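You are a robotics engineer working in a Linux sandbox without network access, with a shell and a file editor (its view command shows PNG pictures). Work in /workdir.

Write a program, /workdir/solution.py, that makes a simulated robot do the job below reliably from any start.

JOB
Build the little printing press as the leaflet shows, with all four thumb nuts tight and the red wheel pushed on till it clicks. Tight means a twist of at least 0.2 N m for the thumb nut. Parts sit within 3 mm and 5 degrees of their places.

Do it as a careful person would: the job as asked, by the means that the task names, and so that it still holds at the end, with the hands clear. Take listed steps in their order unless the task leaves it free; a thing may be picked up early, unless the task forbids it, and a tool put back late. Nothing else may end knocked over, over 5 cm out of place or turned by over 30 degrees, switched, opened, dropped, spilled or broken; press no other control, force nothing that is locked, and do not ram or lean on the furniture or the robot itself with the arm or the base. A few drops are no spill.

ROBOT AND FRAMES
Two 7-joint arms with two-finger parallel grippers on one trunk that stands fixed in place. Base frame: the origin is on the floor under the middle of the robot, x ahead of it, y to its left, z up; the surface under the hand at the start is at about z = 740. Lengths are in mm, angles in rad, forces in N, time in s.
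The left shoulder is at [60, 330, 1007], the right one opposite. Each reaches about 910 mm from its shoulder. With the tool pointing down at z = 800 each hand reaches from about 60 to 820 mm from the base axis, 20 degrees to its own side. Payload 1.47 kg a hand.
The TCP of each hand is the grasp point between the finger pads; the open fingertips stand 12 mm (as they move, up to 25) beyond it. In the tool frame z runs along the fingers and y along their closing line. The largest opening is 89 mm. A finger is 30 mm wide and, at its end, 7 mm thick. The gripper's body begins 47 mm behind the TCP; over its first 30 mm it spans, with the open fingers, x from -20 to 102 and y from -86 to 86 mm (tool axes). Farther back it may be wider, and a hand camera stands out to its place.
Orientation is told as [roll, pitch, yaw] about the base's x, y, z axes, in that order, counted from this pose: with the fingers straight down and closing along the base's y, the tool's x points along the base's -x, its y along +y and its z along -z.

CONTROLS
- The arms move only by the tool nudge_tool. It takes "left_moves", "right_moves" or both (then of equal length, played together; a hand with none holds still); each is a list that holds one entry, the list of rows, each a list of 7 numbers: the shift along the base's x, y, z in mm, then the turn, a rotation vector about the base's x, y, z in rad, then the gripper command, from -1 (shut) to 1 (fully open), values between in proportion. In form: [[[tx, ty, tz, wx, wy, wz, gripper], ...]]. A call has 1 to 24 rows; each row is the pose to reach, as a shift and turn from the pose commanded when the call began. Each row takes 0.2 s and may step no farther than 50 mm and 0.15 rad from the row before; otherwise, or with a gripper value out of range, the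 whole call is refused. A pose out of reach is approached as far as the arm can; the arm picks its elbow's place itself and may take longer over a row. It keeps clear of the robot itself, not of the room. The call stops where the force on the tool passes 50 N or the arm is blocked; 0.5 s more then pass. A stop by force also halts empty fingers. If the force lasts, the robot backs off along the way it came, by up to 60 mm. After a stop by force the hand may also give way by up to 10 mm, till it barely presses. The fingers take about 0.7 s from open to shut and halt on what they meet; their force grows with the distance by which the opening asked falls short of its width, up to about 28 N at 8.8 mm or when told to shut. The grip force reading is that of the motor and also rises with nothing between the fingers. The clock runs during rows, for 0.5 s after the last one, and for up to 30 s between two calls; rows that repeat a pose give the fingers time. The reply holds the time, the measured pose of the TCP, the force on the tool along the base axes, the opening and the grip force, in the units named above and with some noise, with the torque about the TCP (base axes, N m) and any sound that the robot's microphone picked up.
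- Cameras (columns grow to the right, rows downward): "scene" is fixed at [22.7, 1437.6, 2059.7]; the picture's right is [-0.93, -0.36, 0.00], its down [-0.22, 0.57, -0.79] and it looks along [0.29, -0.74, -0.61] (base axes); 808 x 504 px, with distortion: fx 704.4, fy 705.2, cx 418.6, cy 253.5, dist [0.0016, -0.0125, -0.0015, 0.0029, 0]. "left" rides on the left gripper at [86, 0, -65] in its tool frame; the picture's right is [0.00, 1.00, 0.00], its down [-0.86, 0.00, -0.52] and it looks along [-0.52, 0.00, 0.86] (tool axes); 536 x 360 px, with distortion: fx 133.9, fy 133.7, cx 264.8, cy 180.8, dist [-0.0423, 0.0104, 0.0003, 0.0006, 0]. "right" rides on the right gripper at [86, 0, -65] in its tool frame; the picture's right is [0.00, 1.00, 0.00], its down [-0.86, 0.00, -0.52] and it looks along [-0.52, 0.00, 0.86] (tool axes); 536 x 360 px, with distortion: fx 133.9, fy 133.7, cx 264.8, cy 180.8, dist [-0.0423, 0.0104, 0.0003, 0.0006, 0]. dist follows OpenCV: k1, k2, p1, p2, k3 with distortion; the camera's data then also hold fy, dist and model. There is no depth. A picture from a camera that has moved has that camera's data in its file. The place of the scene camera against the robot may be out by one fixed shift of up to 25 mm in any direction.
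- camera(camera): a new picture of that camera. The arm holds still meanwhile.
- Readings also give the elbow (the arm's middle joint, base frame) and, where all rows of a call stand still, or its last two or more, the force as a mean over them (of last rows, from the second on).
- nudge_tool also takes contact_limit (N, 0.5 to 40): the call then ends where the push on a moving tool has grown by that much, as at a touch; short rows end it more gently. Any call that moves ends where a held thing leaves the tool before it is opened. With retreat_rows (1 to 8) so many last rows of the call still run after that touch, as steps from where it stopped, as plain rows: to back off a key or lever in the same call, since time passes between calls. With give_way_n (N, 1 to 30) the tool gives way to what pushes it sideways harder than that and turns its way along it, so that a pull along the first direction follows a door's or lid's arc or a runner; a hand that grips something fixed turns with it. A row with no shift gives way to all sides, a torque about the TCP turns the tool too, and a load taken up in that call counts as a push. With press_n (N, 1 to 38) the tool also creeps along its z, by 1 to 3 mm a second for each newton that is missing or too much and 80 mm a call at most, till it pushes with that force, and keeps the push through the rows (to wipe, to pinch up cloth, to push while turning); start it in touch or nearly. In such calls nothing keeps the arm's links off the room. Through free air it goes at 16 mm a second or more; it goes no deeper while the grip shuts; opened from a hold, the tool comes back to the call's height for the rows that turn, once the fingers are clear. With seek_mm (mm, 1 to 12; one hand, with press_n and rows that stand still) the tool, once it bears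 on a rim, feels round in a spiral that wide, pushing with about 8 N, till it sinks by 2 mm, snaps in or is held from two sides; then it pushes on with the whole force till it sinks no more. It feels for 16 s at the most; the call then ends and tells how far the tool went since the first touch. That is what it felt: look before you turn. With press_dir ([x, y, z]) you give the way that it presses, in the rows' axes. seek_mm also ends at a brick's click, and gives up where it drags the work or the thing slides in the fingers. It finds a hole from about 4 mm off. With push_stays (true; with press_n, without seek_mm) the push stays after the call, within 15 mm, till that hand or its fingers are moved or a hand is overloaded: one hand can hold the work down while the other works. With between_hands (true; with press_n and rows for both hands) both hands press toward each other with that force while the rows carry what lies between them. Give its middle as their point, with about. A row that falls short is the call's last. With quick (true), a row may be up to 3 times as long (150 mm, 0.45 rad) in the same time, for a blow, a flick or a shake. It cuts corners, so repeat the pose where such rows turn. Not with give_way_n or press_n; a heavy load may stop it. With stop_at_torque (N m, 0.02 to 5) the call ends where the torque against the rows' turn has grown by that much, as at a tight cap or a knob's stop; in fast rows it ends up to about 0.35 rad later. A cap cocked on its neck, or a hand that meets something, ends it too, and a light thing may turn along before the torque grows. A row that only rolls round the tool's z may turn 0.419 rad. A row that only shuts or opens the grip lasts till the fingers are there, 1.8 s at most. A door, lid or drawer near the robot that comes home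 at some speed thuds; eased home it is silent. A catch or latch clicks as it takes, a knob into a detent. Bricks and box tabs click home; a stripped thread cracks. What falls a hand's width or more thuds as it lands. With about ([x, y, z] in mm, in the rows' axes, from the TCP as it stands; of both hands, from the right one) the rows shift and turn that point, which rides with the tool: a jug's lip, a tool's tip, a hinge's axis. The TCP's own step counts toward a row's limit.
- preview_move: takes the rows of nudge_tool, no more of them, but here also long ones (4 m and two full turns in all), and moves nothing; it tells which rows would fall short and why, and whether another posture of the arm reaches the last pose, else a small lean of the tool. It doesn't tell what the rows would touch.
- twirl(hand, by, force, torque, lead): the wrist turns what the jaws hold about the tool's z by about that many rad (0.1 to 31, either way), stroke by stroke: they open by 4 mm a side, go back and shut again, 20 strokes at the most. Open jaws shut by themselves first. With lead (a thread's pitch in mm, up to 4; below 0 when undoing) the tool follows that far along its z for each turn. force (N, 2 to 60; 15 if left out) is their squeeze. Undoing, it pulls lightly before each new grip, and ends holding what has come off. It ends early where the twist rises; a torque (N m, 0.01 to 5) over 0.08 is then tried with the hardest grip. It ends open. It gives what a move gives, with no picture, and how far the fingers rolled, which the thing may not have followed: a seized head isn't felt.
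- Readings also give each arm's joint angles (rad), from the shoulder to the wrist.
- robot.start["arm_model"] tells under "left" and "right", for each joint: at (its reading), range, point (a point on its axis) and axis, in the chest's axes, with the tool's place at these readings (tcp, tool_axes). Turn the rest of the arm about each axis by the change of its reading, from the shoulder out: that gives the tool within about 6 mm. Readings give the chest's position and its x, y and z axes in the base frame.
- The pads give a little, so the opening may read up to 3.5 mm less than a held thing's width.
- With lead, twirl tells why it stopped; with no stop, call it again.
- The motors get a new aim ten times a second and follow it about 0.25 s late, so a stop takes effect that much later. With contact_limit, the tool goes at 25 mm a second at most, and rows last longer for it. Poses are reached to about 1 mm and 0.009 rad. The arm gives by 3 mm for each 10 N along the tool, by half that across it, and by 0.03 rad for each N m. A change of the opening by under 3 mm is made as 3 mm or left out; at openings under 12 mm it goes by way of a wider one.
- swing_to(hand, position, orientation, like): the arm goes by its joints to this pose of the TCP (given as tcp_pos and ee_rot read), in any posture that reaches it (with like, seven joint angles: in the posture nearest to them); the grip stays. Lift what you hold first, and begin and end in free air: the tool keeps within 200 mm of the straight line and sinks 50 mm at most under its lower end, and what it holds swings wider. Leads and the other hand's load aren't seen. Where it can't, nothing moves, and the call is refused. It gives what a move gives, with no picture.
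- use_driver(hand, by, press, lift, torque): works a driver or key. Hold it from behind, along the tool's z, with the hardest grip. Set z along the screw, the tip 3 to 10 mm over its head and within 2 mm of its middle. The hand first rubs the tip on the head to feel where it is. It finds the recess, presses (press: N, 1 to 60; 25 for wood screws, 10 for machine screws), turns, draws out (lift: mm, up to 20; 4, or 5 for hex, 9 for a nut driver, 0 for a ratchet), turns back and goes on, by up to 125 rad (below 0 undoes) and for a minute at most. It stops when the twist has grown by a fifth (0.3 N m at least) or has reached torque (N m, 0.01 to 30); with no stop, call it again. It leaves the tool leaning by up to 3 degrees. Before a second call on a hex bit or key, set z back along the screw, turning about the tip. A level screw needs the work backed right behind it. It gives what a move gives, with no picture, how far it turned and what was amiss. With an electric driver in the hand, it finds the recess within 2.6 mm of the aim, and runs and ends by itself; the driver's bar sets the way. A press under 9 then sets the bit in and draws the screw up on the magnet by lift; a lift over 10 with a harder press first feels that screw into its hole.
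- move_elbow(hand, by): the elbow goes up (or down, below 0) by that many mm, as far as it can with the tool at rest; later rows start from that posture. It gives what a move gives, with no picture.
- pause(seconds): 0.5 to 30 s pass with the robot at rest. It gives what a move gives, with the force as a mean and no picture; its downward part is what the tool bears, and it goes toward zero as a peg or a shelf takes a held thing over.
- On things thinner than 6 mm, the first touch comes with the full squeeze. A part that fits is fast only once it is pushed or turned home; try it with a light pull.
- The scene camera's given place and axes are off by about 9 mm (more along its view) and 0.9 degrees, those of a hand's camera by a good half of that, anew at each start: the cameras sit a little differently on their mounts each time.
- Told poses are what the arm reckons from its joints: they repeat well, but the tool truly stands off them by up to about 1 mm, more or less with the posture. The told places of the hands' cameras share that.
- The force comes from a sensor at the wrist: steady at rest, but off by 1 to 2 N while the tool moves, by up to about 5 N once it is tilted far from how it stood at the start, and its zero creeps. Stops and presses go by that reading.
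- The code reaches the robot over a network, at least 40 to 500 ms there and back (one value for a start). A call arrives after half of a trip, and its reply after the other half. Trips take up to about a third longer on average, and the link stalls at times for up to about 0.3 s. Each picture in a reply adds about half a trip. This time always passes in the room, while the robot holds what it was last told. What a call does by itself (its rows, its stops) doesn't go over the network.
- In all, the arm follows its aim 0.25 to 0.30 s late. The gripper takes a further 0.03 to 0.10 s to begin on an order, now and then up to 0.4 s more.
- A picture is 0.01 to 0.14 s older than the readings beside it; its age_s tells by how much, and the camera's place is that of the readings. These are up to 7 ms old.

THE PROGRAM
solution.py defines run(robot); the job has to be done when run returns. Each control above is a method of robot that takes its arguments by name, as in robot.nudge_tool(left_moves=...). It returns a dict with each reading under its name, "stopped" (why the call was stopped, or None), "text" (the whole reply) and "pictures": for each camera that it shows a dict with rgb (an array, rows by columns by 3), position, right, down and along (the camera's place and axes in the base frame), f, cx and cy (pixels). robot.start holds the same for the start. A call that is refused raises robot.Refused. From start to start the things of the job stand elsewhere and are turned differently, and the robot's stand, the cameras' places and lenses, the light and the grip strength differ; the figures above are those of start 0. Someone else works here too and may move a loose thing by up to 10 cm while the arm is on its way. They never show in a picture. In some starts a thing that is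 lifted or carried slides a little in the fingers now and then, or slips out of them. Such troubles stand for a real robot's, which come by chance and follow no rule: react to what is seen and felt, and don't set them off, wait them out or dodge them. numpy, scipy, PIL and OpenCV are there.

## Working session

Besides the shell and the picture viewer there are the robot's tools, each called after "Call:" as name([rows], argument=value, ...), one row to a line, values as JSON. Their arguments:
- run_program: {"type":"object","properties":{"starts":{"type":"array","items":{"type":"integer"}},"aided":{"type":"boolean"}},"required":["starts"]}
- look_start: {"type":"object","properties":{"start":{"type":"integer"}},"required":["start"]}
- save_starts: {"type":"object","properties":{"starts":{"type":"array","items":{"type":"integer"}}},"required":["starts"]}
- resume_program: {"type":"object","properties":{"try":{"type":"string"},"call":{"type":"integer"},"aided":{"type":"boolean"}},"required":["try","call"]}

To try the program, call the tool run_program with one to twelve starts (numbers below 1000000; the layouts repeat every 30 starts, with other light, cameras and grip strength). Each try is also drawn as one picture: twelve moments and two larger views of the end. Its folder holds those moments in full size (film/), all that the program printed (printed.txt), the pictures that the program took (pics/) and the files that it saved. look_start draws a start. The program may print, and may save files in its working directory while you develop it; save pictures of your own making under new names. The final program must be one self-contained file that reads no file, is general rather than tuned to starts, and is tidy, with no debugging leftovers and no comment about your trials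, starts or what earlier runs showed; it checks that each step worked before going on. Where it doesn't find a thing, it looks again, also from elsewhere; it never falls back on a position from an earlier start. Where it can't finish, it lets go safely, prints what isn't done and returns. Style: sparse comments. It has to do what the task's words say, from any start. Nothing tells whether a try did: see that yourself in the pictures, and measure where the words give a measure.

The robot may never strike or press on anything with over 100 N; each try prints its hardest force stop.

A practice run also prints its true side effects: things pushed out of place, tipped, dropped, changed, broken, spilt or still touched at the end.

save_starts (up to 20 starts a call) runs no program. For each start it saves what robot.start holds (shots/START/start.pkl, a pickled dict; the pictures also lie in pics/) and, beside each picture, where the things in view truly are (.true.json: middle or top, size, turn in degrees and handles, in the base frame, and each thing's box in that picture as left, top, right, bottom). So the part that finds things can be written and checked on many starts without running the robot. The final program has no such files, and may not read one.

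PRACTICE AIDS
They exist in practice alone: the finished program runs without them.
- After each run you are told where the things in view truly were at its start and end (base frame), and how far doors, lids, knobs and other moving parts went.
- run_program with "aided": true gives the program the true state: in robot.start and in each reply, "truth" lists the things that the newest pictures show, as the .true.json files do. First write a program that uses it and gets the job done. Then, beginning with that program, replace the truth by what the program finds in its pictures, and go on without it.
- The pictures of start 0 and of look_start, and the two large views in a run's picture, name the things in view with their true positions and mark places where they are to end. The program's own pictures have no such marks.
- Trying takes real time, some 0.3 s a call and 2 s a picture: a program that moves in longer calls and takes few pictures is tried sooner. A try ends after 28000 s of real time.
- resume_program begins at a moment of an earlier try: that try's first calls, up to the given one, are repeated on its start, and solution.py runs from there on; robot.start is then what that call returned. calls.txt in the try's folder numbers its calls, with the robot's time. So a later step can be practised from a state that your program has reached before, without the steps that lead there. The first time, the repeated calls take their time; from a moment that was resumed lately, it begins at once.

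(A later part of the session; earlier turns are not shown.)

View /workdir/pics/a.png

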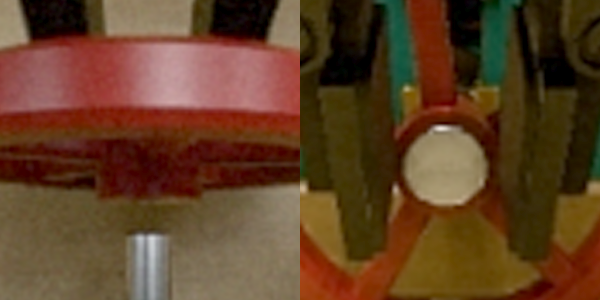

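```bash
cd /workdir/dev; wc -l src/*; cat src/a_math.py src/b_solid.py
```

```text
   73 src/a_math.py
   86 src/b_solid.py
  169 src/c_parts.py
  194 src/d_arm.py
   26 src/e0_colours.py
  208 src/e_eye.py
  154 src/f_find.py
  111 src/g_plan.py
  140 src/h_rig.py
  398 src/i_job.py
 1559 total
"""Builds the proof press: bearings, rollers, bed, bridges, thumb nuts and hand wheel."""
import functools
import itertools

import cv2
import numpy as np
from scipy.spatial.transform import Rotation

EX, EY, EZ = np.eye(3)
DOWN = np.diag([-1.0, 1.0, -1.0])
TABLE = 740.0
HANDS = ("left", "right")
OPEN = 88.8
REACH = 643.0
HOVER = 55.0
PITCH = 1.0
STEP = 2 * np.pi / 45


def vec(*a):
    return np.array(a, float)


def unit(v):
    return v / np.maximum(np.linalg.norm(v, axis=-1, keepdims=True), 1e-12)


def rot(v):
    return cv2.Rodrigues(np.asarray(v, float))[0]


def rotvec(R):
    return Rotation.from_matrix(R).as_rotvec()


def wrap(a, period=2 * np.pi):
    return (a + period / 2) % period - period / 2


def pose(p=(0, 0, 0), R=np.eye(3)):
    T = np.eye(4)
    T[:3, :3], T[:3, 3] = R, p
    return T


def flat(x, y, z, yaw=0.0):
    return pose((x, y, z), rot(EZ * yaw))


def inv(T):
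    return pose(-T[:3, :3].T @ T[:3, 3], T[:3, :3].T)


def apply(T, P):
    return np.asarray(P, float) @ T[:3, :3].T + T[:3, 3]


def twist(d):
    return pose(d[:3], rot(d[3:]))


def shifted(T, d):
    return pose(T[:3, 3] + d, T[:3, :3])


def heading(T):
    return float(np.arctan2(T[1, 0], T[0, 0]))


def apart(A, B):
    return float(np.linalg.norm(A[:3, 3] - B[:3, 3])), float(np.linalg.norm(rotvec(A[:3, :3] @ B[:3, :3].T)))


# ---------------------------------------------------------------- shapes

def prism(outline, axis, lo, hi, stuff):
    """A convex outline in the two other axes, drawn out along `axis`."""
    outline = np.array(outline, float)
    return np.array([np.insert(outline, axis, v, axis=1) for v in (lo, hi)]), stuff


def box(x, y, z, stuff):
    return prism([(x[0], y[0]), (x[1], y[0]), (x[1], y[1]), (x[0], y[1])], 2, *z, stuff)


def rod(radius, axis, lo, hi, stuff, at=(0, 0), sides=24):
    a = np.arange(sides) * 2 * np.pi / sides
    return prism(np.c_[np.cos(a), np.sin(a)] * radius + at, axis, lo, hi, stuff)


class Solid:
    """A union of convex pieces, with sample points along their edges."""

    def __init__(self, pieces, step=2.0):
        self.pieces = pieces
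        self.stuff = np.array([stuff for _, stuff in pieces] + [""])
        self.corners = np.concatenate([rings.reshape(-1, 3) for rings, _ in pieces])
        self.low, self.high = self.corners.min(0), self.corners.max(0)
        self.middle = (self.low + self.high) / 2
        self.radius = np.linalg.norm(self.corners - self.middle, axis=1).max()
        normals, levels, edges, self.first, corner, face = [], [], [], [], 0, 0
        for (a, b), _ in pieces:
            n, i = len(a), np.arange(len(a))
            j = np.roll(i, -1)
            N = unit(np.vstack([np.cross(a[j] - a, b - a), np.cross(a[1] - a[0], a[2] - a[0]),
                                np.cross(b[1] - b[0], b[2] - b[0])]))
            on = np.vstack([a, a[0], b[0]])
            N *= np.sign(np.sum(N * (on - (a.mean(0) + b.mean(0)) / 2), 1))[:, None]
            normals.append(N)
            levels.append(np.sum(N * on, 1))
            edges.append(np.vstack([np.c_[i, j, i, 0 * i + n], np.c_[i + n, j + n, i, 0 * i + n + 1],
                                    np.c_[j, j + n, i, j]]) + (corner, corner, face, face))
            self.first.append(face)
            corner, face = corner + 2 * n, face + n + 2
        self.normals, self.levels, edges = np.vstack(normals), np.concatenate(levels), np.vstack(edges)
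        count = np.linalg.norm(self.corners[edges[:, 0]] - self.corners[edges[:, 1]], axis=1) // step + 1
        share = np.concatenate([(np.arange(c) + 0.5) / c for c in count])[:, None]
        edges = np.repeat(edges, count.astype(int), 0)
        a, b = self.corners[edges[:, 0]], self.corners[edges[:, 1]]
        points = a + (b - a) * share
        bare = self.distances(points) > -0.05
        self.points, self.tangents, self.flanks = points[bare], unit(b - a)[bare], self.normals[edges[bare, 2:]]
        self.probes = np.vstack([self.corners, self.points[::2]])

    def cast(self, origin, rays):
        """Range, piece and face normal at the first hit of each ray."""
        slope = (rays @ self.normals.T).astype(np.float32)
        slope[np.abs(slope) < 1e-7] = 1e-7
        t = (self.levels - self.normals @ origin).astype(np.float32) / slope
        entering = np.where(slope < 0, t, -np.inf)
        near = np.maximum.reduceat(entering, self.first, axis=1)
        far = np.minimum.reduceat(np.where(slope > 0, t, np.inf), self.first, axis=1)
        near[(near >= far) | (near <= 0)] = np.inf
        piece, reach = near.argmin(1), near.min(1)
        face = (entering == reach[:, None]).argmax(1)
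        return reach, np.where(np.isfinite(reach), piece, -1), self.normals[face]

    def distances(self, P):
        """A lower bound of each point's distance, negative inside."""
        return np.maximum.reduceat(P @ self.normals.T - self.levels, self.first, axis=1).min(1)

    def distance(self, P, cap):
        return self.distances(P[np.all((P > self.low - cap) & (P < self.high + cap), 1)]).min(initial=cap)


def clearance(movers, obstacles, cap):
    """The least distance, up to `cap`, between two lists of (solid, pose)."""
    least = cap
    for A, TA in movers:
        lowest = apply(TA, A.corners)[:, 2].min()
        least = min(least, lowest - TABLE)
        for B, TB in obstacles:
            if np.linalg.norm(apply(TA, A.middle) - apply(TB, B.middle)) < A.radius + B.radius + cap \
                    and lowest < apply(TB, B.corners)[:, 2].max() + cap:
                M = inv(TB) @ TA
                least = min(least, B.distance(apply(M, A.probes), cap), A.distance(apply(inv(M), B.probes), cap))
    return least
```

```bash
cd /workdir/dev; cat src/c_parts.py
```

```text
# ---------------------------------------------------------------- the gripper and the kit

def fingertip(gap):
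    return np.sqrt(55 ** 2 - (gap / 2 - 9) ** 2) - 29.9


@functools.lru_cache(None)
def gripper(gap):
    g, t = gap / 2, fingertip(gap)
    pieces = [prism([(-20, -47), (30, -47), (38, -90), (38, -170), (-38, -170), (-38, -100)], 1, -50, 50, "hand"),
              box((-55, -30), (-18, 18), (-113, -77), "hand"),
              rod(48, 2, -280, -165, "hand", sides=8)]
    for s in (-1, 1):
        finger = [(g, t), (g + 7, t), (g + 32, t - 58), (g + 32, t - 66), (g + 20, t - 66), (g, t - 42)]
        links = [(g + 5, t - 44), (g + 30, t - 54), (g + 42, t - 70), (g + 42, t - 80), (45, -100), (14, -76)]
        pieces += [prism(np.array(finger) * (s, 1), 0, -15, 15, "hand"),
                   prism(np.array(links) * (s, 1), 0, -17, 17, "hand")]
    camera = [box((76, 110), (-16, 16), (-98, -55), "hand"),
              prism([(30, -110), (80, -78), (92, -95), (30, -130)], 1, -14, 14, "hand")]
    return Solid(pieces + camera, 4.0), Solid(pieces[:1] + pieces[3:], 50.0)


def frame_pieces():
    half = [[(10.4, 50), (54, 50), (54, 128), (13.4, 128), (10.4, 123)],
            [(53, 50), (75.6, 50), (75.6, 84), (72.6, 88), (53, 88)],
            [(74, 50), (86, 50), (86, 69), (74, 69)],
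            [(84.4, 50), (104, 50), (104, 88), (87.4, 88), (84.4, 84)]]
    pieces = [box((-72, 72), (-125, 125), (0, 39), "wood")]
    for x in (-60, 60):
        pieces.append(box((x - 6, x + 6), (-104, 104), (38, 51), "green"))
        for s in (-1, 1):
            pieces += [prism(np.array(o) * (s, 1), 0, x - 6, x + 6, "green") for o in half]
            pieces.append(rod(3, 2, 127, 151, "steel", (x, s * 42), 12))
    return pieces


def bearing_pieces(floor, leg, stuff):
    """An H in plan; `leg` is the outline of one side of its U, without the flanges' outer edge."""
    half, top = leg[0][0], leg[-1][1]
    pieces = [box((-9.4, 9.4), (-half, half), floor, stuff)]
    for s in (-1, 1):
        pieces.append(prism(np.array(leg + [(10, top), (10, 0)]) * (s, 1), 0, -6.4, 6.4, stuff))
        for x in ((-9.4, -6.4), (6.4, 9.4)):
            pieces.append(prism(np.array(leg + [(15, top), (15, 0)]) * (s, 1), 0, *x, stuff))
    return pieces


def roller_pieces(radius, length, stuff, thick, end=-70.5):
    return [rod(thick, 0, end, 70.5, "steel", sides=12), rod(radius, 0, -length, length, stuff, sides=32)]


def wheel_pieces():
    a = np.arange(31) * np.pi / 15
    u = np.c_[np.cos(a), np.sin(a)]
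    pieces = [rod(11.5, 0, -9, 11.5, "red"), rod(9.3, 0, -11, -8, "cap", sides=16)]
    return pieces + [prism([p * 43, p * 52, q * 52, q * 43], 0, -5.6, 5.6, "red") for p, q in zip(u, u[1:])]


FRAME = Solid(frame_pieces())
BACKDROP = Solid([prism([(203, 0), (400, 0), (400, 340), (295, 340)], 1, -295, 205, "paper"),
                  box((270, 450), (-720, -460), (0, 120), "tins")], 12.0)
RACK = Solid([box((-41, 41), (-45, 45), (0, 11), "wood")], 5.0)
BED_REST = Solid([box((-66, 66), (-50, 50), (0, 16), "wood")], 5.0)
WHEEL_REST = Solid([box((-23, 23), (-46, 46), (0, 30), "wood")], 5.0)


ALL_ROUND = range(-180, 180, 5)
ROUGH = 2.0


class Kind:
    """How a sort of part looks, lies, may be pinched and goes into the frame.

    It comes to its seat against `way`, from `rise` off; it may be let go up to `drop` before it gets there,
    and is then still `short` of home. `play` is how far off it may be set in, along one or two axes."""

    def __init__(self, name, pieces, stuff, seats, rise, play, pinches, spin=None, flips=True, way=EZ, drop=2, short=0,
                 rest=None, shelf=0, tips=(), knob=None):
        self.name, self.solid, self.stuff, self.seats, self.rise = name, Solid(pieces), stuff, seats, rise
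        self.spin, self.flips, self.way, self.drop, self.short, self.knob = spin, flips, way, drop, short, knob
        self.rest, self.shelf, self.tips = rest, shelf, [rot(np.radians(tip)) for tip in tips]
        self.width = min((self.solid.high - self.solid.low)[:2])
        spins = [np.eye(3)] if spin is None else [rot(spin * a) for a in np.radians(range(0, 360, 6))]
        self.turns = np.array([pose(R=rot(EZ * a) @ R) for a in (0, np.pi)[:1 + flips] for R in spins])
        if len(play) == 1:
            self.offsets = [play[0] * k * s for k in range(1, 5) for s in (1, -1)]
        else:
            self.offsets = [k * (play[0] * np.cos(a) + play[1] * np.sin(a))
                            for k in (1, 2) for a in np.arange(6 * k) * np.pi / 3 / k]
        self.grasps = [grasp for grasps in pinches for grasp in grasps]
        self.holds, self.widths, self.penalties = map(np.array, zip(*self.grasps))

    @functools.lru_cache(None)
    def fits(self, g):
        """Whether the part clears the hand in this grasp, but for the pads."""
        G, width, _ = self.grasps[g]
        hand = gripper(round(width + 4))[0]
        return min(hand.distance(apply(inv(G), self.solid.probes), 1), self.solid.distance(apply(G, hand.probes), 1)) > 0.1

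    def lying(self, R, shelf=0):
        return pose(vec(0, 0, TABLE + shelf - (self.solid.corners @ R[2]).min()) - R @ self.solid.middle * (1, 1, 0), R)


def pinch(centre, close, width, sinks, angles=range(-60, 61, 5), aside=0, corner=0, penalty=0):
    """Grasps that close on a part along `close`, lean about that line and sink past `centre`.

    With `corner`, leaning fingers may also stand that far aside, so that their low corner is at the part."""
    for angle, (rank, sink), cornered in itertools.product(np.radians(angles), enumerate(sinks), range(1 + bool(corner))):
        z = rot(close * angle) @ -EZ
        x = np.cross(close, z)
        if not cornered or 0.1 < abs(x[2]) < 0.85 and z[2] < 0:
            tcp = centre + (aside + cornered * corner * np.sign(x[2])) * x + (sink - fingertip(width)) * z
            for sign in (1, -1):
                yield pose(tcp, np.c_[sign * x, sign * close, z]), width, penalty + 0.05 * rank + 0.25 * cornered


def level(degrees):
    return rot(EZ * np.radians(degrees)) @ EX


def bearing_pinches(z):
    return [pinch((0, 0, z), EX, 18.7, (4, 2, 0, -2, -4), ALL_ROUND), pinch((0, 0, z), EY, 30, (4, 1), ALL_ROUND, penalty=0.5)] \
        + [pinch((0, 0, z), level(a), 34.5, (4, 1), corner=5, penalty=ROUGH) for a in (44, 58, 72, 108, 122, 136)]


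def roller(name, radius, pieces, stuff, seats, rise, flips=True):
    return Kind(name, pieces, stuff, seats, rise, [EX], [pinch((0, 0, 0), EY, 2 * radius, (0.3 * radius + 0.8, 0.25 * radius))],
                EX, flips, rest=RACK, shelf=8)


TIPPED = [(0, 90, 0), (90, 0, 0), (180, 0, 0)]
BRONZE = Kind("bronze bearing", bearing_pieces((0, 7.7), [(5.1, 0), (5.1, 16.3), (8.2, 20)], "bronze"), "bronze",
              [(60, 0, 51), (-60, 0, 51)], 83, [0.6 * EX], bearing_pinches(10), drop=66, tips=TIPPED)
DRIVE = roller("drive roller", 18, roller_pieces(18, 49.5, "steel", 5, -99) + [rod(9, 0, -79, -73, "steel", sides=12)],
               "steel", [(0, 0, 64)], 86, flips=False)
GUIDE = roller("guide roller", 9, roller_pieces(9, 52.3, "orange", 4), "orange", [(0, 80, 73), (0, -80, 73)], 28)
BED = Kind("bed", [box((-53, 53), (-110, 110), (0, 6), "brown")]
           + [box((-40, 40), (y - 5.7, y + 5.7), (6, 22), "steel") for y in (-104, 104)], "brown",
           [(0, 0, 82)], 78, [EX], [pinch((0, 104, 14), EY, 12, (5.5, 3.5, 1.5, -1))], rest=BED_REST, shelf=16)
TOP = roller("top roller", 20, roller_pieces(20, 49.5, "rubber", 4.6), "rubber", [(0, 0, 108)], 45)
WHITE = Kind("white bearing", bearing_pieces((13.2, 26), [(5.6, 0), (5.6, 26)], "white"), "white",
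             [(60, 0, 100), (-60, 0, 100)], 34, [0.6 * EX], bearing_pinches(18), drop=22, tips=TIPPED, knob=(0, 0, 26))
BRIDGE = Kind("bridge", [box((-10, 10), (-54, 54), (0, 8), "black"), rod(6.6, 2, 7, 25.7, "steel", sides=16)]
              + [rod(4.1, 2, 7, 8.02, "hole", (0, y), 12) for y in (-42, 42)], "black",
              [(60, 0, 128), (-60, 0, 128)], 29, [1.3 * EX, 1.3 * EY],
              [pinch((0, 0, 4), EX, 20, (2, 0.5, -1), ALL_ROUND, corner=10), pinch((0, 0, 17), EY, 13.4, (6, 3), ALL_ROUND, penalty=0.7)]
              + [pinch((0, 0, 17), level(a), 13.4, (5, 2), corner=8, penalty=ROUGH) for a in range(0, 180, 15)],
              drop=8, tips=[(0, 90, 0)])
NUT = Kind("thumb nut", [rod(12.3, 2, 0, 15, "yellow"), rod(3.1, 2, 14, 15.02, "hole", sides=12)], "yellow",
           [(x, y, 136) for x in (60, -60) for y in (42, -42)], 15, [1.1 * EX, 1.1 * EY],
           [pinch((0, 0, 7.5), EY, 24.8, (4.5, 3, 1.5), corner=8)], EZ, False, short=6, tips=[(0, 90, 0)])
WHEEL = Kind("wheel", wheel_pieces(), "red", [(-90, 0, 64)], 24, [1.2 * EY, 1.2 * EZ],
             [pinch((-5.8, 0, -0.7), EY, 22.6, (0,), range(-65, -24, 5), 15),
              pinch((-5.8, 0, -0.7), EY, 22.6, (0,), range(-20, -4, 5), 15, penalty=0.6),
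              pinch((0, 0, 47.5), EX, 11.2, (7, 4), range(-20, 21, 5), penalty=0.5)], EX, False, -EX, drop=8, short=3,
             rest=WHEEL_REST, shelf=6, tips=[(0, 90, 0), (0, -90, 0)], knob=(-11, 0, 0))
KINDS = (BRONZE, DRIVE, GUIDE, BED, TOP, WHITE, BRIDGE, NUT, WHEEL)


class Thing:
    def __init__(self, kind, T):
        self.kind, self.solid, self.T = kind, kind.solid, T
        self.seat = self.hold = self.width = None

    @property
    def middle(self):
        return apply(self.T, self.solid.middle)
```

```bash
cd /workdir/dev; cat src/d_arm.py src/e_eye.py
```

```text
# ---------------------------------------------------------------- arms

class Trouble(Exception):
    """A step did not go as planned."""


class Stuck(Exception):
    """The job can't go on."""


def stance(T):
    """A tool pose as position, lean (a level rotation vector) and yaw."""
    axis = np.cross(-EZ, T[:3, 2])
    lean = unit(axis) * np.arctan2(np.linalg.norm(axis), -T[2, 2])
    return np.r_[T[:3, 3], lean[:2], heading(rot(-lean) @ T[:3, :3] @ DOWN)]


def tool_pose(s):
    return pose(s[:3], rot((s[3], s[4], 0)) @ rot(EZ * s[5]) @ DOWN)


def spread(way, pace):
    """Poses along straight legs between stances, each leg eased in and out."""
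    poses = []
    for a, b in zip(way, way[1:]):
        d = b - a
        size = max(np.linalg.norm(d[:3]) / 48, (np.linalg.norm(d[3:5]) + abs(d[5])) / 0.145) / pace
        if size > 1e-3:
            steps = np.ones(int(size) + 2 if size > 0.3 else 1)
            steps[[0, -1]] = 0.5
            poses += [tool_pose(a + d * s) for s in np.cumsum(steps) / steps.sum()]
    return poses


class Arm:
    def __init__(self, rig, hand):
        self.rig, self.hand = rig, hand
        model, chest = rig.reading["arm_model"][hand], vec(*rig.reading["chest position"])
        self.zero, self.limits = np.array(model["at"]), np.array(model["range"])
        self.pivots, self.axes = np.array(model["point"]) + chest, unit(np.array(model["axis"]))
        self.tool = pose(np.array(model["tcp"]) + chest, np.array(model["tool_axes"]).T)
        self.shoulder = self.pivots[0]
        self.side = np.sign(self.shoulder[1])
        self.asked, self.load, self.mount = OPEN, None, np.eye(4)

    def get(self, name):
        return np.array(self.rig.reading[f"{self.hand}_{name}"], float)

    @property
    def T(self):
        return pose(self.get("tcp_pos"), Rotation.from_euler("xyz", self.get("ee_rot")).as_matrix() @ DOWN)

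    @property
    def q(self):
        return self.get("joint angles")

    @property
    def gap(self):
        return float(np.clip(self.get("finger_gap"), 0, OPEN))

    @property
    def force(self):
        return self.get("force")

    def chain(self, q):
        R, t, axes, pivots = np.eye(3), np.zeros(3), [], []
        for axis, pivot, angle in zip(self.axes, self.pivots, q - self.zero):
            axes.append(R @ axis)
            pivots.append(R @ pivot + t)
            turn = rot(axis * angle)
            t, R = t + R @ (pivot - turn @ pivot), R @ turn
        return pose(t, R) @ self.tool, np.array(axes), np.array(pivots)

    def stretch(self, T):
        """How far the wrist would be from the shoulder."""
        back = T[..., :3, 3] - 246.8 * T[..., :3, 2] - self.shoulder
        along = np.sum(back * T[..., :3, 2], -1)
        return np.hypot(along, np.sqrt(np.maximum(np.sum(back ** 2, -1) - along ** 2, 0)) - 76)

    def solve(self, q, T, free=1.0):
        """The least joint motion that brings the tool to T, as the robot would make it."""
        scale = vec(1e-3, 1e-3, 1e-3, 0.3, 0.3, 0.3)
        for _ in range(10):
            now, axes, pivots = self.chain(q)
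            error = np.r_[T[:3, 3] - now[:3, 3], cv2.Rodrigues(T[:3, :3] @ now[:3, :3].T)[0][:, 0]] * scale
            if np.abs(error).max() < 5e-4:
                return q, np.linspace(pivots[4], pivots[3], 10)
            J = np.vstack([np.cross(axes, now[:3, 3] - pivots).T, axes.T]) * scale[:, None] * free
            q = q + J.T @ np.linalg.solve(J @ J.T + 1e-5 * np.eye(6), error)
        return q, None

    def follow(self, q, poses, obstacles=()):
        """The joint angles after these poses, or None if the arm can't follow them."""
        low, high = np.minimum(self.limits[:, 0] + 0.07, self.q - 0.1), np.maximum(self.limits[:, 1] - 0.07, self.q + 0.1)
        for T in poses:
            q, forearm = self.solve(q, T)
            if forearm is None or np.any(q < low) or np.any(q > high) \
                    or not 250 < np.linalg.norm(forearm[0] - self.shoulder) < REACH + 3:
                return None
            lowest = forearm[:, 2].min() - TABLE
            if lowest < 80 or lowest < 300 and any(B.distance(apply(inv(TB), forearm), 80) < 70 for B, TB in obstacles):
                return None
        return q

    def upright(self, T, obstacles=()):
        """Joint angles for this pose with the elbow on top, or None."""
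        s = stance(T)
        q = vec(np.arctan2(s[1] - self.shoulder[1], s[0] - self.shoulder[0]), 0.2, 0, 1.6, 0, 1.0, 0)
        seed, axes, _ = self.chain(q)
        q[6] = np.sign(axes[6, 2]) * wrap(s[5] - stance(seed)[5])
        a = stance(self.chain(q)[0])
        s[5] = a[5] + wrap(s[5] - a[5])
        for share in (0.35, 0.7, 1.0):
            q, _ = self.solve(q, tool_pose(a + (s - a) * share), vec(1, 1, 0, 1, 1, 1, 1))
        q[6] = wrap(q[6])
        return self.follow(q, [T], obstacles)

    def raised(self, s, height):
        s = np.r_[s[:2], max(height, s[2]), s[3:]]
        for _ in range(40):
            if self.stretch(tool_pose(s)) <= REACH:
                break
            s[:2] -= 5 * unit(s[:2] - self.shoulder[:2])
        return s

    def route(self, here, q, goal, body, obstacles):
        """Poses that take `body` (solids riding on the tool) clear of everything to `goal`, and the joints there."""
        def room(T):
            return clearance([(S, T @ M) for S, M in body], obstacles, 14)

        a, b = stance(here), stance(goal)
        turn = wrap(b[5] - a[5])
        ends = [(here[:3, 3], room(here) - 1.5), (goal[:3, 3], room(goal) - 1.5)]
        for b[5] in (a[5] + turn, a[5] + turn - np.copysign(2 * np.pi, turn)):
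            for rise in (None, 0, 30, 60, 100, 150, 210):
                height = max(a[2], b[2]) + (rise or 0)
                way = [a, b] if rise is None else [a, self.raised(a, height), self.raised(b, height), b]
                if all(room(T) >= min([12] + [r + 0.2 * max(0, np.linalg.norm(T[:2, 3] - p[:2]) - 8) for p, r in ends])
                       for T in spread(way, 0.35)):
                    poses = spread(way, 0.7 if len(body) > 1 else 1.0)
                    after = self.follow(q, poses, obstacles)
                    if after is not None:
                        return poses, after
                    if rise:
                        break
        return None

    def send(self, poses, gaps=None, **mode):
        """Runs rows through these poses; False if they were cut short."""
        origin, done = self.T, 0
        gaps = np.broadcast_to(self.asked if gaps is None else gaps, len(poses))
        while done < len(poses):
            rows = []
            for T, gap in zip(poses[done:done + 24], gaps[done:]):
                turn = rotvec(T[:3, :3] @ origin[:3, :3].T)
                if np.linalg.norm(turn) > 2.6:
                    break
                rows.append(np.r_[T[:3, 3] - origin[:3, 3], turn, np.clip(2 * gap / OPEN - 1, -1, 1)].tolist())
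            done += len(rows)
            origin, self.asked = poses[done - 1], float(gaps[done - 1])
            reply = self.rig.call("nudge_tool", **{f"{self.hand}_moves": [rows]}, **mode)
            self.check_load()
            if reply["stopped"] or "out of reach" in reply["text"]:
                return False
        return True

    def check_load(self):
        if self.load and abs(self.gap - self.load.width) > 3:
            raise Trouble(f"the {self.load.kind.name} slipped")

    def line(self, *goals, pace=0.6, hold=1, gap=None, **mode):
        way = np.array([stance(T) for T in (self.T, *goals)])
        way[:, 5] = np.unwrap(way[:, 5])
        return self.send(spread(way, pace) + [goals[-1]] * hold, gap, **mode)

    def creep(self, goal, limit=4):
        """Goes slowly towards `goal` till something is touched; tells how far it stays off."""
        self.line(goal, pace=0.06, contact_limit=limit)
        return apart(self.T, goal)[0]

    def back(self, by):
        """Draws the tool back along the fingers, as far as the arm reaches."""
        self.line(tool_pose(self.raised(stance(self.T @ flat(0, 0, -by)), 0)), hold=0)

    def jaws(self, gap):
        self.load = None
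        self.send([self.T], gap)

    def swing(self, T):
        self.rig.call("swing_to", hand=self.hand, position=T[:3, 3].tolist(), like=self.upright(T).tolist(),
                      orientation=Rotation.from_matrix(T[:3, :3] @ DOWN).as_euler("xyz").tolist())
        self.check_load()


# ---------------------------------------------------------------- seeing

def table_grid(step, z=TABLE, y=-100, half=600, far=880):
    return np.stack(np.meshgrid(np.arange(280, far, step), np.arange(y - half, y + half, step), [z], indexing="ij"), -1)[:, :, 0]


def paint(image, points, value):
    cv2.fillConvexPoly(image, cv2.convexHull(np.round(points * 8).astype(np.int32)), value, cv2.LINE_8, 3)


class View:
    """One picture of a hand camera."""

    def __init__(self, picture, arm):
        self.arm, self.tool, self.gap = arm, arm.T, arm.gap
        u, _, v = np.linalg.svd(np.array([picture["right"], picture["down"], picture["along"]], float).T)
        self.told = pose(picture["position"], u @ v)
        self.focal = vec(picture["f"], picture.get("fy", picture["f"]))
        self.centre = vec(picture["cx"], picture["cy"])
        self.lens = np.array(picture.get("dist", np.zeros(5)), float)
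        self.rgb = np.asarray(picture["rgb"][:int(self.centre[1] + 0.74 * self.focal[1])], np.float32) / 255
        self.linear = self.rgb ** 2.2
        self.size = vec(*self.rgb.shape[1::-1])
        self.fingers = (gripper(round(self.gap))[1], self.tool)

    @property
    def T(self):
        return self.told @ self.arm.mount

    def project(self, Q):
        """Pixels of points that are given in the camera's frame."""
        k1, k2, p1, p2, k3 = self.lens
        z = np.maximum(Q[..., 2], 1.0)
        x, y = Q[..., 0] / z, Q[..., 1] / z
        r2 = np.minimum(x * x + y * y, 6.5)
        f = 1 + r2 * (k1 + r2 * (k2 + r2 * k3))
        return np.stack([x * f + 2 * p1 * x * y + p2 * (r2 + 2 * x * x),
                         y * f + p1 * (r2 + 2 * y * y) + 2 * p2 * x * y], -1) * self.focal + self.centre

    def pixels(self, P):
        return self.project(apply(inv(self.T), P))

    def inside(self, uv, border=5):
        return np.all((uv > border) & (uv < self.size - border), -1)

    def density(self, P):
        """Pixels per square millimetre at these points, as the camera faces them; nil outside the picture."""
        Q = apply(inv(self.T), P)
        return self.inside(self.project(Q)) * self.focal.prod() / np.sum(Q ** 2, -1)

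    def odds(self):
        """For each stuff, the log odds that a pixel shows it."""
        q = np.log(cv2.GaussianBlur(self.rgb, (0, 0), 0.6) + 0.02)
        tone = np.dstack([q[..., 0] - q[..., 1], q[..., 2] - q[..., 1], q[..., 1]])
        uv = self.pixels(table_grid(12.0)).reshape(-1, 2)
        table = np.median(self.sample(tone, uv[None, self.inside(uv)])[0], 0)
        tone -= table
        bare = np.exp(-np.sum((tone / np.float32([0.07, 0.2, 1])) ** 2, 2, keepdims=True))
        small = cv2.resize(np.dstack([tone * bare, bare]), None, fx=0.25, fy=0.25, interpolation=cv2.INTER_AREA)
        small = cv2.GaussianBlur(small, (0, 0), 2.5) + 0.05 * cv2.GaussianBlur(small, (0, 0), 10)
        around = cv2.resize(small[..., :3] / (small[..., 3:] + 1e-3), tone.shape[1::-1])
        layer = np.tanh(np.dstack([tone - around, around[..., 2] + table[2] + 0.7]) @ TONES[:-1] + TONES[-1])
        p = {stuff: np.exp(layer @ np.float32(w[:-1]) + w[-1]) for stuff, w in STUFFS.items()}
        total = sum(p.values())
        odds = {stuff: np.clip(np.log(a / (0.6 * p["table"] + 0.04 * (total - a) + 1e-9)), -3, 3) for stuff, a in p.items()}
        return {**odds, "cap": -odds["red"]}

    def uncovered(self, solids):
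        """A mask of the pixels that neither the gripper nor these solids fill."""
        mask = np.ones(self.rgb.shape[:2], np.float32)
        for S, T in [self.fingers, *solids]:
            for rings, _ in S.pieces:
                Q = apply(inv(self.T) @ T, rings.reshape(-1, 3))
                a, b = Q[Q[:, 2] > 5, None], Q[Q[:, 2] <= 5]
                if len(a):
                    cuts = a + (b - a) * (a[..., 2:] - 5) / (a[..., 2:] - b[:, 2:])
                    paint(mask, self.project(np.vstack([a[:, 0], cuts.reshape(-1, 3)])), 0)
        return mask

    def hidden(self, P, others):
        """Which of these points lie behind the fingers or other solids."""
        eye, hidden = self.T[:3, 3], np.zeros(len(P), bool)
        rays, ranges = unit(P - eye), np.linalg.norm(P - eye, axis=1)
        for S, T in [self.fingers, *others]:
            offset = apply(T, S.middle) - eye
            near = ~hidden & (np.linalg.norm(np.cross(rays, offset), axis=1) < S.radius) \
                & (ranges > np.linalg.norm(offset) - S.radius)
            if near.any():
                hidden[near] = S.cast(apply(inv(T), eye), rays[near] @ T[:3, :3])[0] < ranges[near] - 1.0
        return hidden

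    def edges(self, S, M, others, most=350):
        """The clean visible edges of S at pose M in the camera's frame: points, pixels, outward normals, stuffs."""
        eye = inv(M)[:3, 3]
        facing = np.einsum("nij,nj->ni", S.flanks, S.points - eye) < 0
        sharp = np.sum(S.flanks[:, 0] * S.flanks[:, 1], 1) < 0.8
        Q = apply(M, S.points)
        i = np.nonzero(((facing[:, 0] != facing[:, 1]) | facing[:, 0] & sharp) & self.inside(self.project(Q)))[0]
        i = i[::max(1, len(i) // (3 * most), int(0.5 * np.linalg.norm(eye - S.middle) / self.focal[0]))]
        ranges = np.linalg.norm(Q[i], axis=1)
        across = np.cross(unit(S.points[i] - eye), S.tangents[i])
        keep = (S.cast(eye, unit(S.points[i] - eye))[0] > ranges - 0.4) & (np.linalg.norm(across, axis=1) > 0.25)
        P, along, across = S.points[i][keep], S.tangents[i][keep], unit(across[keep])
        uv = self.project(apply(M, P))
        normal = unit(self.project(apply(M, P + 0.1 * along)) - uv)[:, ::-1] * (-1, 1)
        pixel = across * (0.1 / np.sum((self.project(apply(M, P + 0.1 * across)) - uv) * normal, 1))[:, None]
        a, b, c, d = (S.cast(eye, unit(P + pixel * s - eye)) for s in (-1.5, -0.05, 0.05, 1.5))

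        def same(p, q):
            smooth = (np.sum(p[2] * q[2], 1) > 0.75) & (np.abs(np.minimum(p[0], 1e4) - np.minimum(q[0], 1e4)) < 15)
            return (S.stuff[p[1]] == S.stuff[q[1]]) & ((p[1] < 0) | smooth)

        outline = S.stuff[b[1]] != S.stuff[c[1]]
        plain = (S.stuff[a[1]] == S.stuff[b[1]]) & (S.stuff[c[1]] == S.stuff[d[1]])
        keep = np.where(outline, plain, ~same(b, c) & same(a, b) & same(c, d))
        for s in (-2, 2):
            keep[keep] = ~self.hidden(apply(self.T @ M, (P + pixel * s)[keep]), others)
        flip = b[0] > c[0]
        normal[flip] *= -1
        stuff = S.stuff[np.where(flip, c[1], b[1])]
        keep &= stuff != "wood"
        return P[keep], uv[keep], normal[keep], stuff[keep], outline[keep]

    def sample(self, image, uv, border=cv2.BORDER_REPLICATE):
        uv = uv.astype(np.float32)
        return cv2.remap(image, uv[..., 0], uv[..., 1], cv2.INTER_LINEAR, borderMode=border)

    def steps(self, uv, normal, stuff, outline, reach):
        """Offset and strength of the likeliest colour step along each normal; an outline has its stuff within."""
        s = np.arange(-reach - 1, reach + 1.01, 0.25)
        line = uv[:, None] + s[:, None] * normal[:, None]
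        profile = sum(self.sample(self.linear, line + k * normal[:, None, ::-1] * (-1, 1)) for k in (-1, 0, 1)) / 3
        ahead, behind, s = profile[:, 6:], profile[:, :-6], s[3:-3]
        slope = np.linalg.norm(ahead - behind, axis=2)
        contrast = np.linalg.norm(np.sqrt(ahead + 0.004) - np.sqrt(behind + 0.004), axis=2)
        peak = (slope[:, 1:-1] >= slope[:, 2:]) & (slope[:, 1:-1] > slope[:, :-2])
        fitting = np.full(contrast.shape, 0.6 if reach <= 4 else 0.0)
        for name in STUFFS.keys() & set(stuff[outline]):
            i = outline & (stuff == name)
            within, beyond = (self.sample(self.odds[name], line[i, 3:-3] + d * normal[i, None]) for d in (-1.3, 1.3))
            fitting[i] = np.clip(0.45 + 0.1 * within + 0.15 * (within - beyond), 0.1, 1)
        merit = peak * (np.minimum(contrast, 0.2) * fitting * np.exp(-(s / reach) ** 2))[:, 1:-1]
        row, j = np.arange(len(uv)), merit.argmax(1) + 1
        left, top, right = slope[row, j - 1], slope[row, j], slope[row, j + 1]
        offset = s[j] + np.clip(0.125 * (left - right) / np.minimum(left - 2 * top + right, -1e-9), -0.25, 0.25)
        return offset, np.clip(contrast[row, j] / 0.08, 0, 1) ** 2 * fitting[row, j] * (merit.max(1) > 0)


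def align(S, views, place, sigma, reaches, others=()):
    """Fits parameters so that the edges of S at place(x, k), in camera k's frame, lie on those in the pictures.

    Also tells what share of the outline was met, and the parameters' remaining spread."""
    sigma = np.array(sigma, float)
    x, support, H = np.zeros(len(sigma)), 0.0, np.eye(len(sigma))
    for reach in reaches:
        found = []
        for k, view in enumerate(views):
            P, uv, normal, stuff, outline = view.edges(S, place(x * sigma, k), others)
            if len(P):
                offset, weight = view.steps(uv, normal, stuff, outline, reach)
                found.append((k, P, uv + normal * offset[:, None], normal, weight, outline))
        if not found:
            return x * sigma, 0.0, sigma

        def misses(y):
            return np.concatenate([np.sum((views[k].project(apply(place(y * sigma, k), P)) - uv) * n, 1)
                                   for k, P, uv, n, _, _ in found])

        weight, outline = (np.concatenate([f[j] for f in found]) for j in (4, 5))
        miss = misses(x)
        J = np.array([misses(x + 1e-3 * e) - miss for e in np.eye(len(x))]).T * 1e3
        step = np.zeros(len(x))
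        for scale in reach * np.linspace(0.6, 0.25, 6):
            w = weight / (1 + ((miss + J @ step) / max(scale, 0.5)) ** 2) ** 2 / (0.25 * reach) ** 2 / 3
            H = J.T @ (J * w[:, None]) + np.eye(len(x))
            step = -np.linalg.solve(H, J.T @ (w * miss) + x)
        x = x + step
        support = float(np.sum(weight * np.exp(-((miss + J @ step) / 0.8) ** 2)) / (np.where(outline, 1, 0.6).sum() + 3))
    return x * sigma, support, np.sqrt(np.diag(np.linalg.inv(H))) * sigma


def nudged(T, d, about):
    """T shifted by d[:3] and turned by d[3:] about one of its points, in the base's axes."""
    R = rot(d[3:]) @ T[:3, :3]
    return pose(apply(T, about) + d[:3] - R @ about, R)


def settle(S, T, views, sigma, reaches=(3, 2, 1.5, 1.5), others=()):
    cameras = [inv(view.T) for view in views]
    d, support, spread_ = align(S, views, lambda x, k: cameras[k] @ nudged(T, x, S.middle), sigma, reaches, others)
    return nudged(T, d, S.middle), support, spread_


def calibrate(views, F, reaches):
    """Finds the frame's pose together with the camera's true place on its hand."""
    arm = views[0].arm
    cameras = [view.T for view in views]
    sigma = [6, 6, 0.3, 0.001, 0.001, 0.03] + [4, 4, 5, 0.01, 0.01, 0.01] + [0.3, 0.3, 0.3, 1e-3, 1e-3, 1e-3] * len(views)

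    def place(x, k):
        return inv(cameras[k] @ twist(x[6:12]) @ twist(x[12 + 6 * k:18 + 6 * k])) @ F @ twist(x[:6])

    x, support, _ = align(FRAME, views, place, sigma, reaches)
    arm.mount = arm.mount @ twist(x[6:12])
    return F @ twist(x[:6]), support
```

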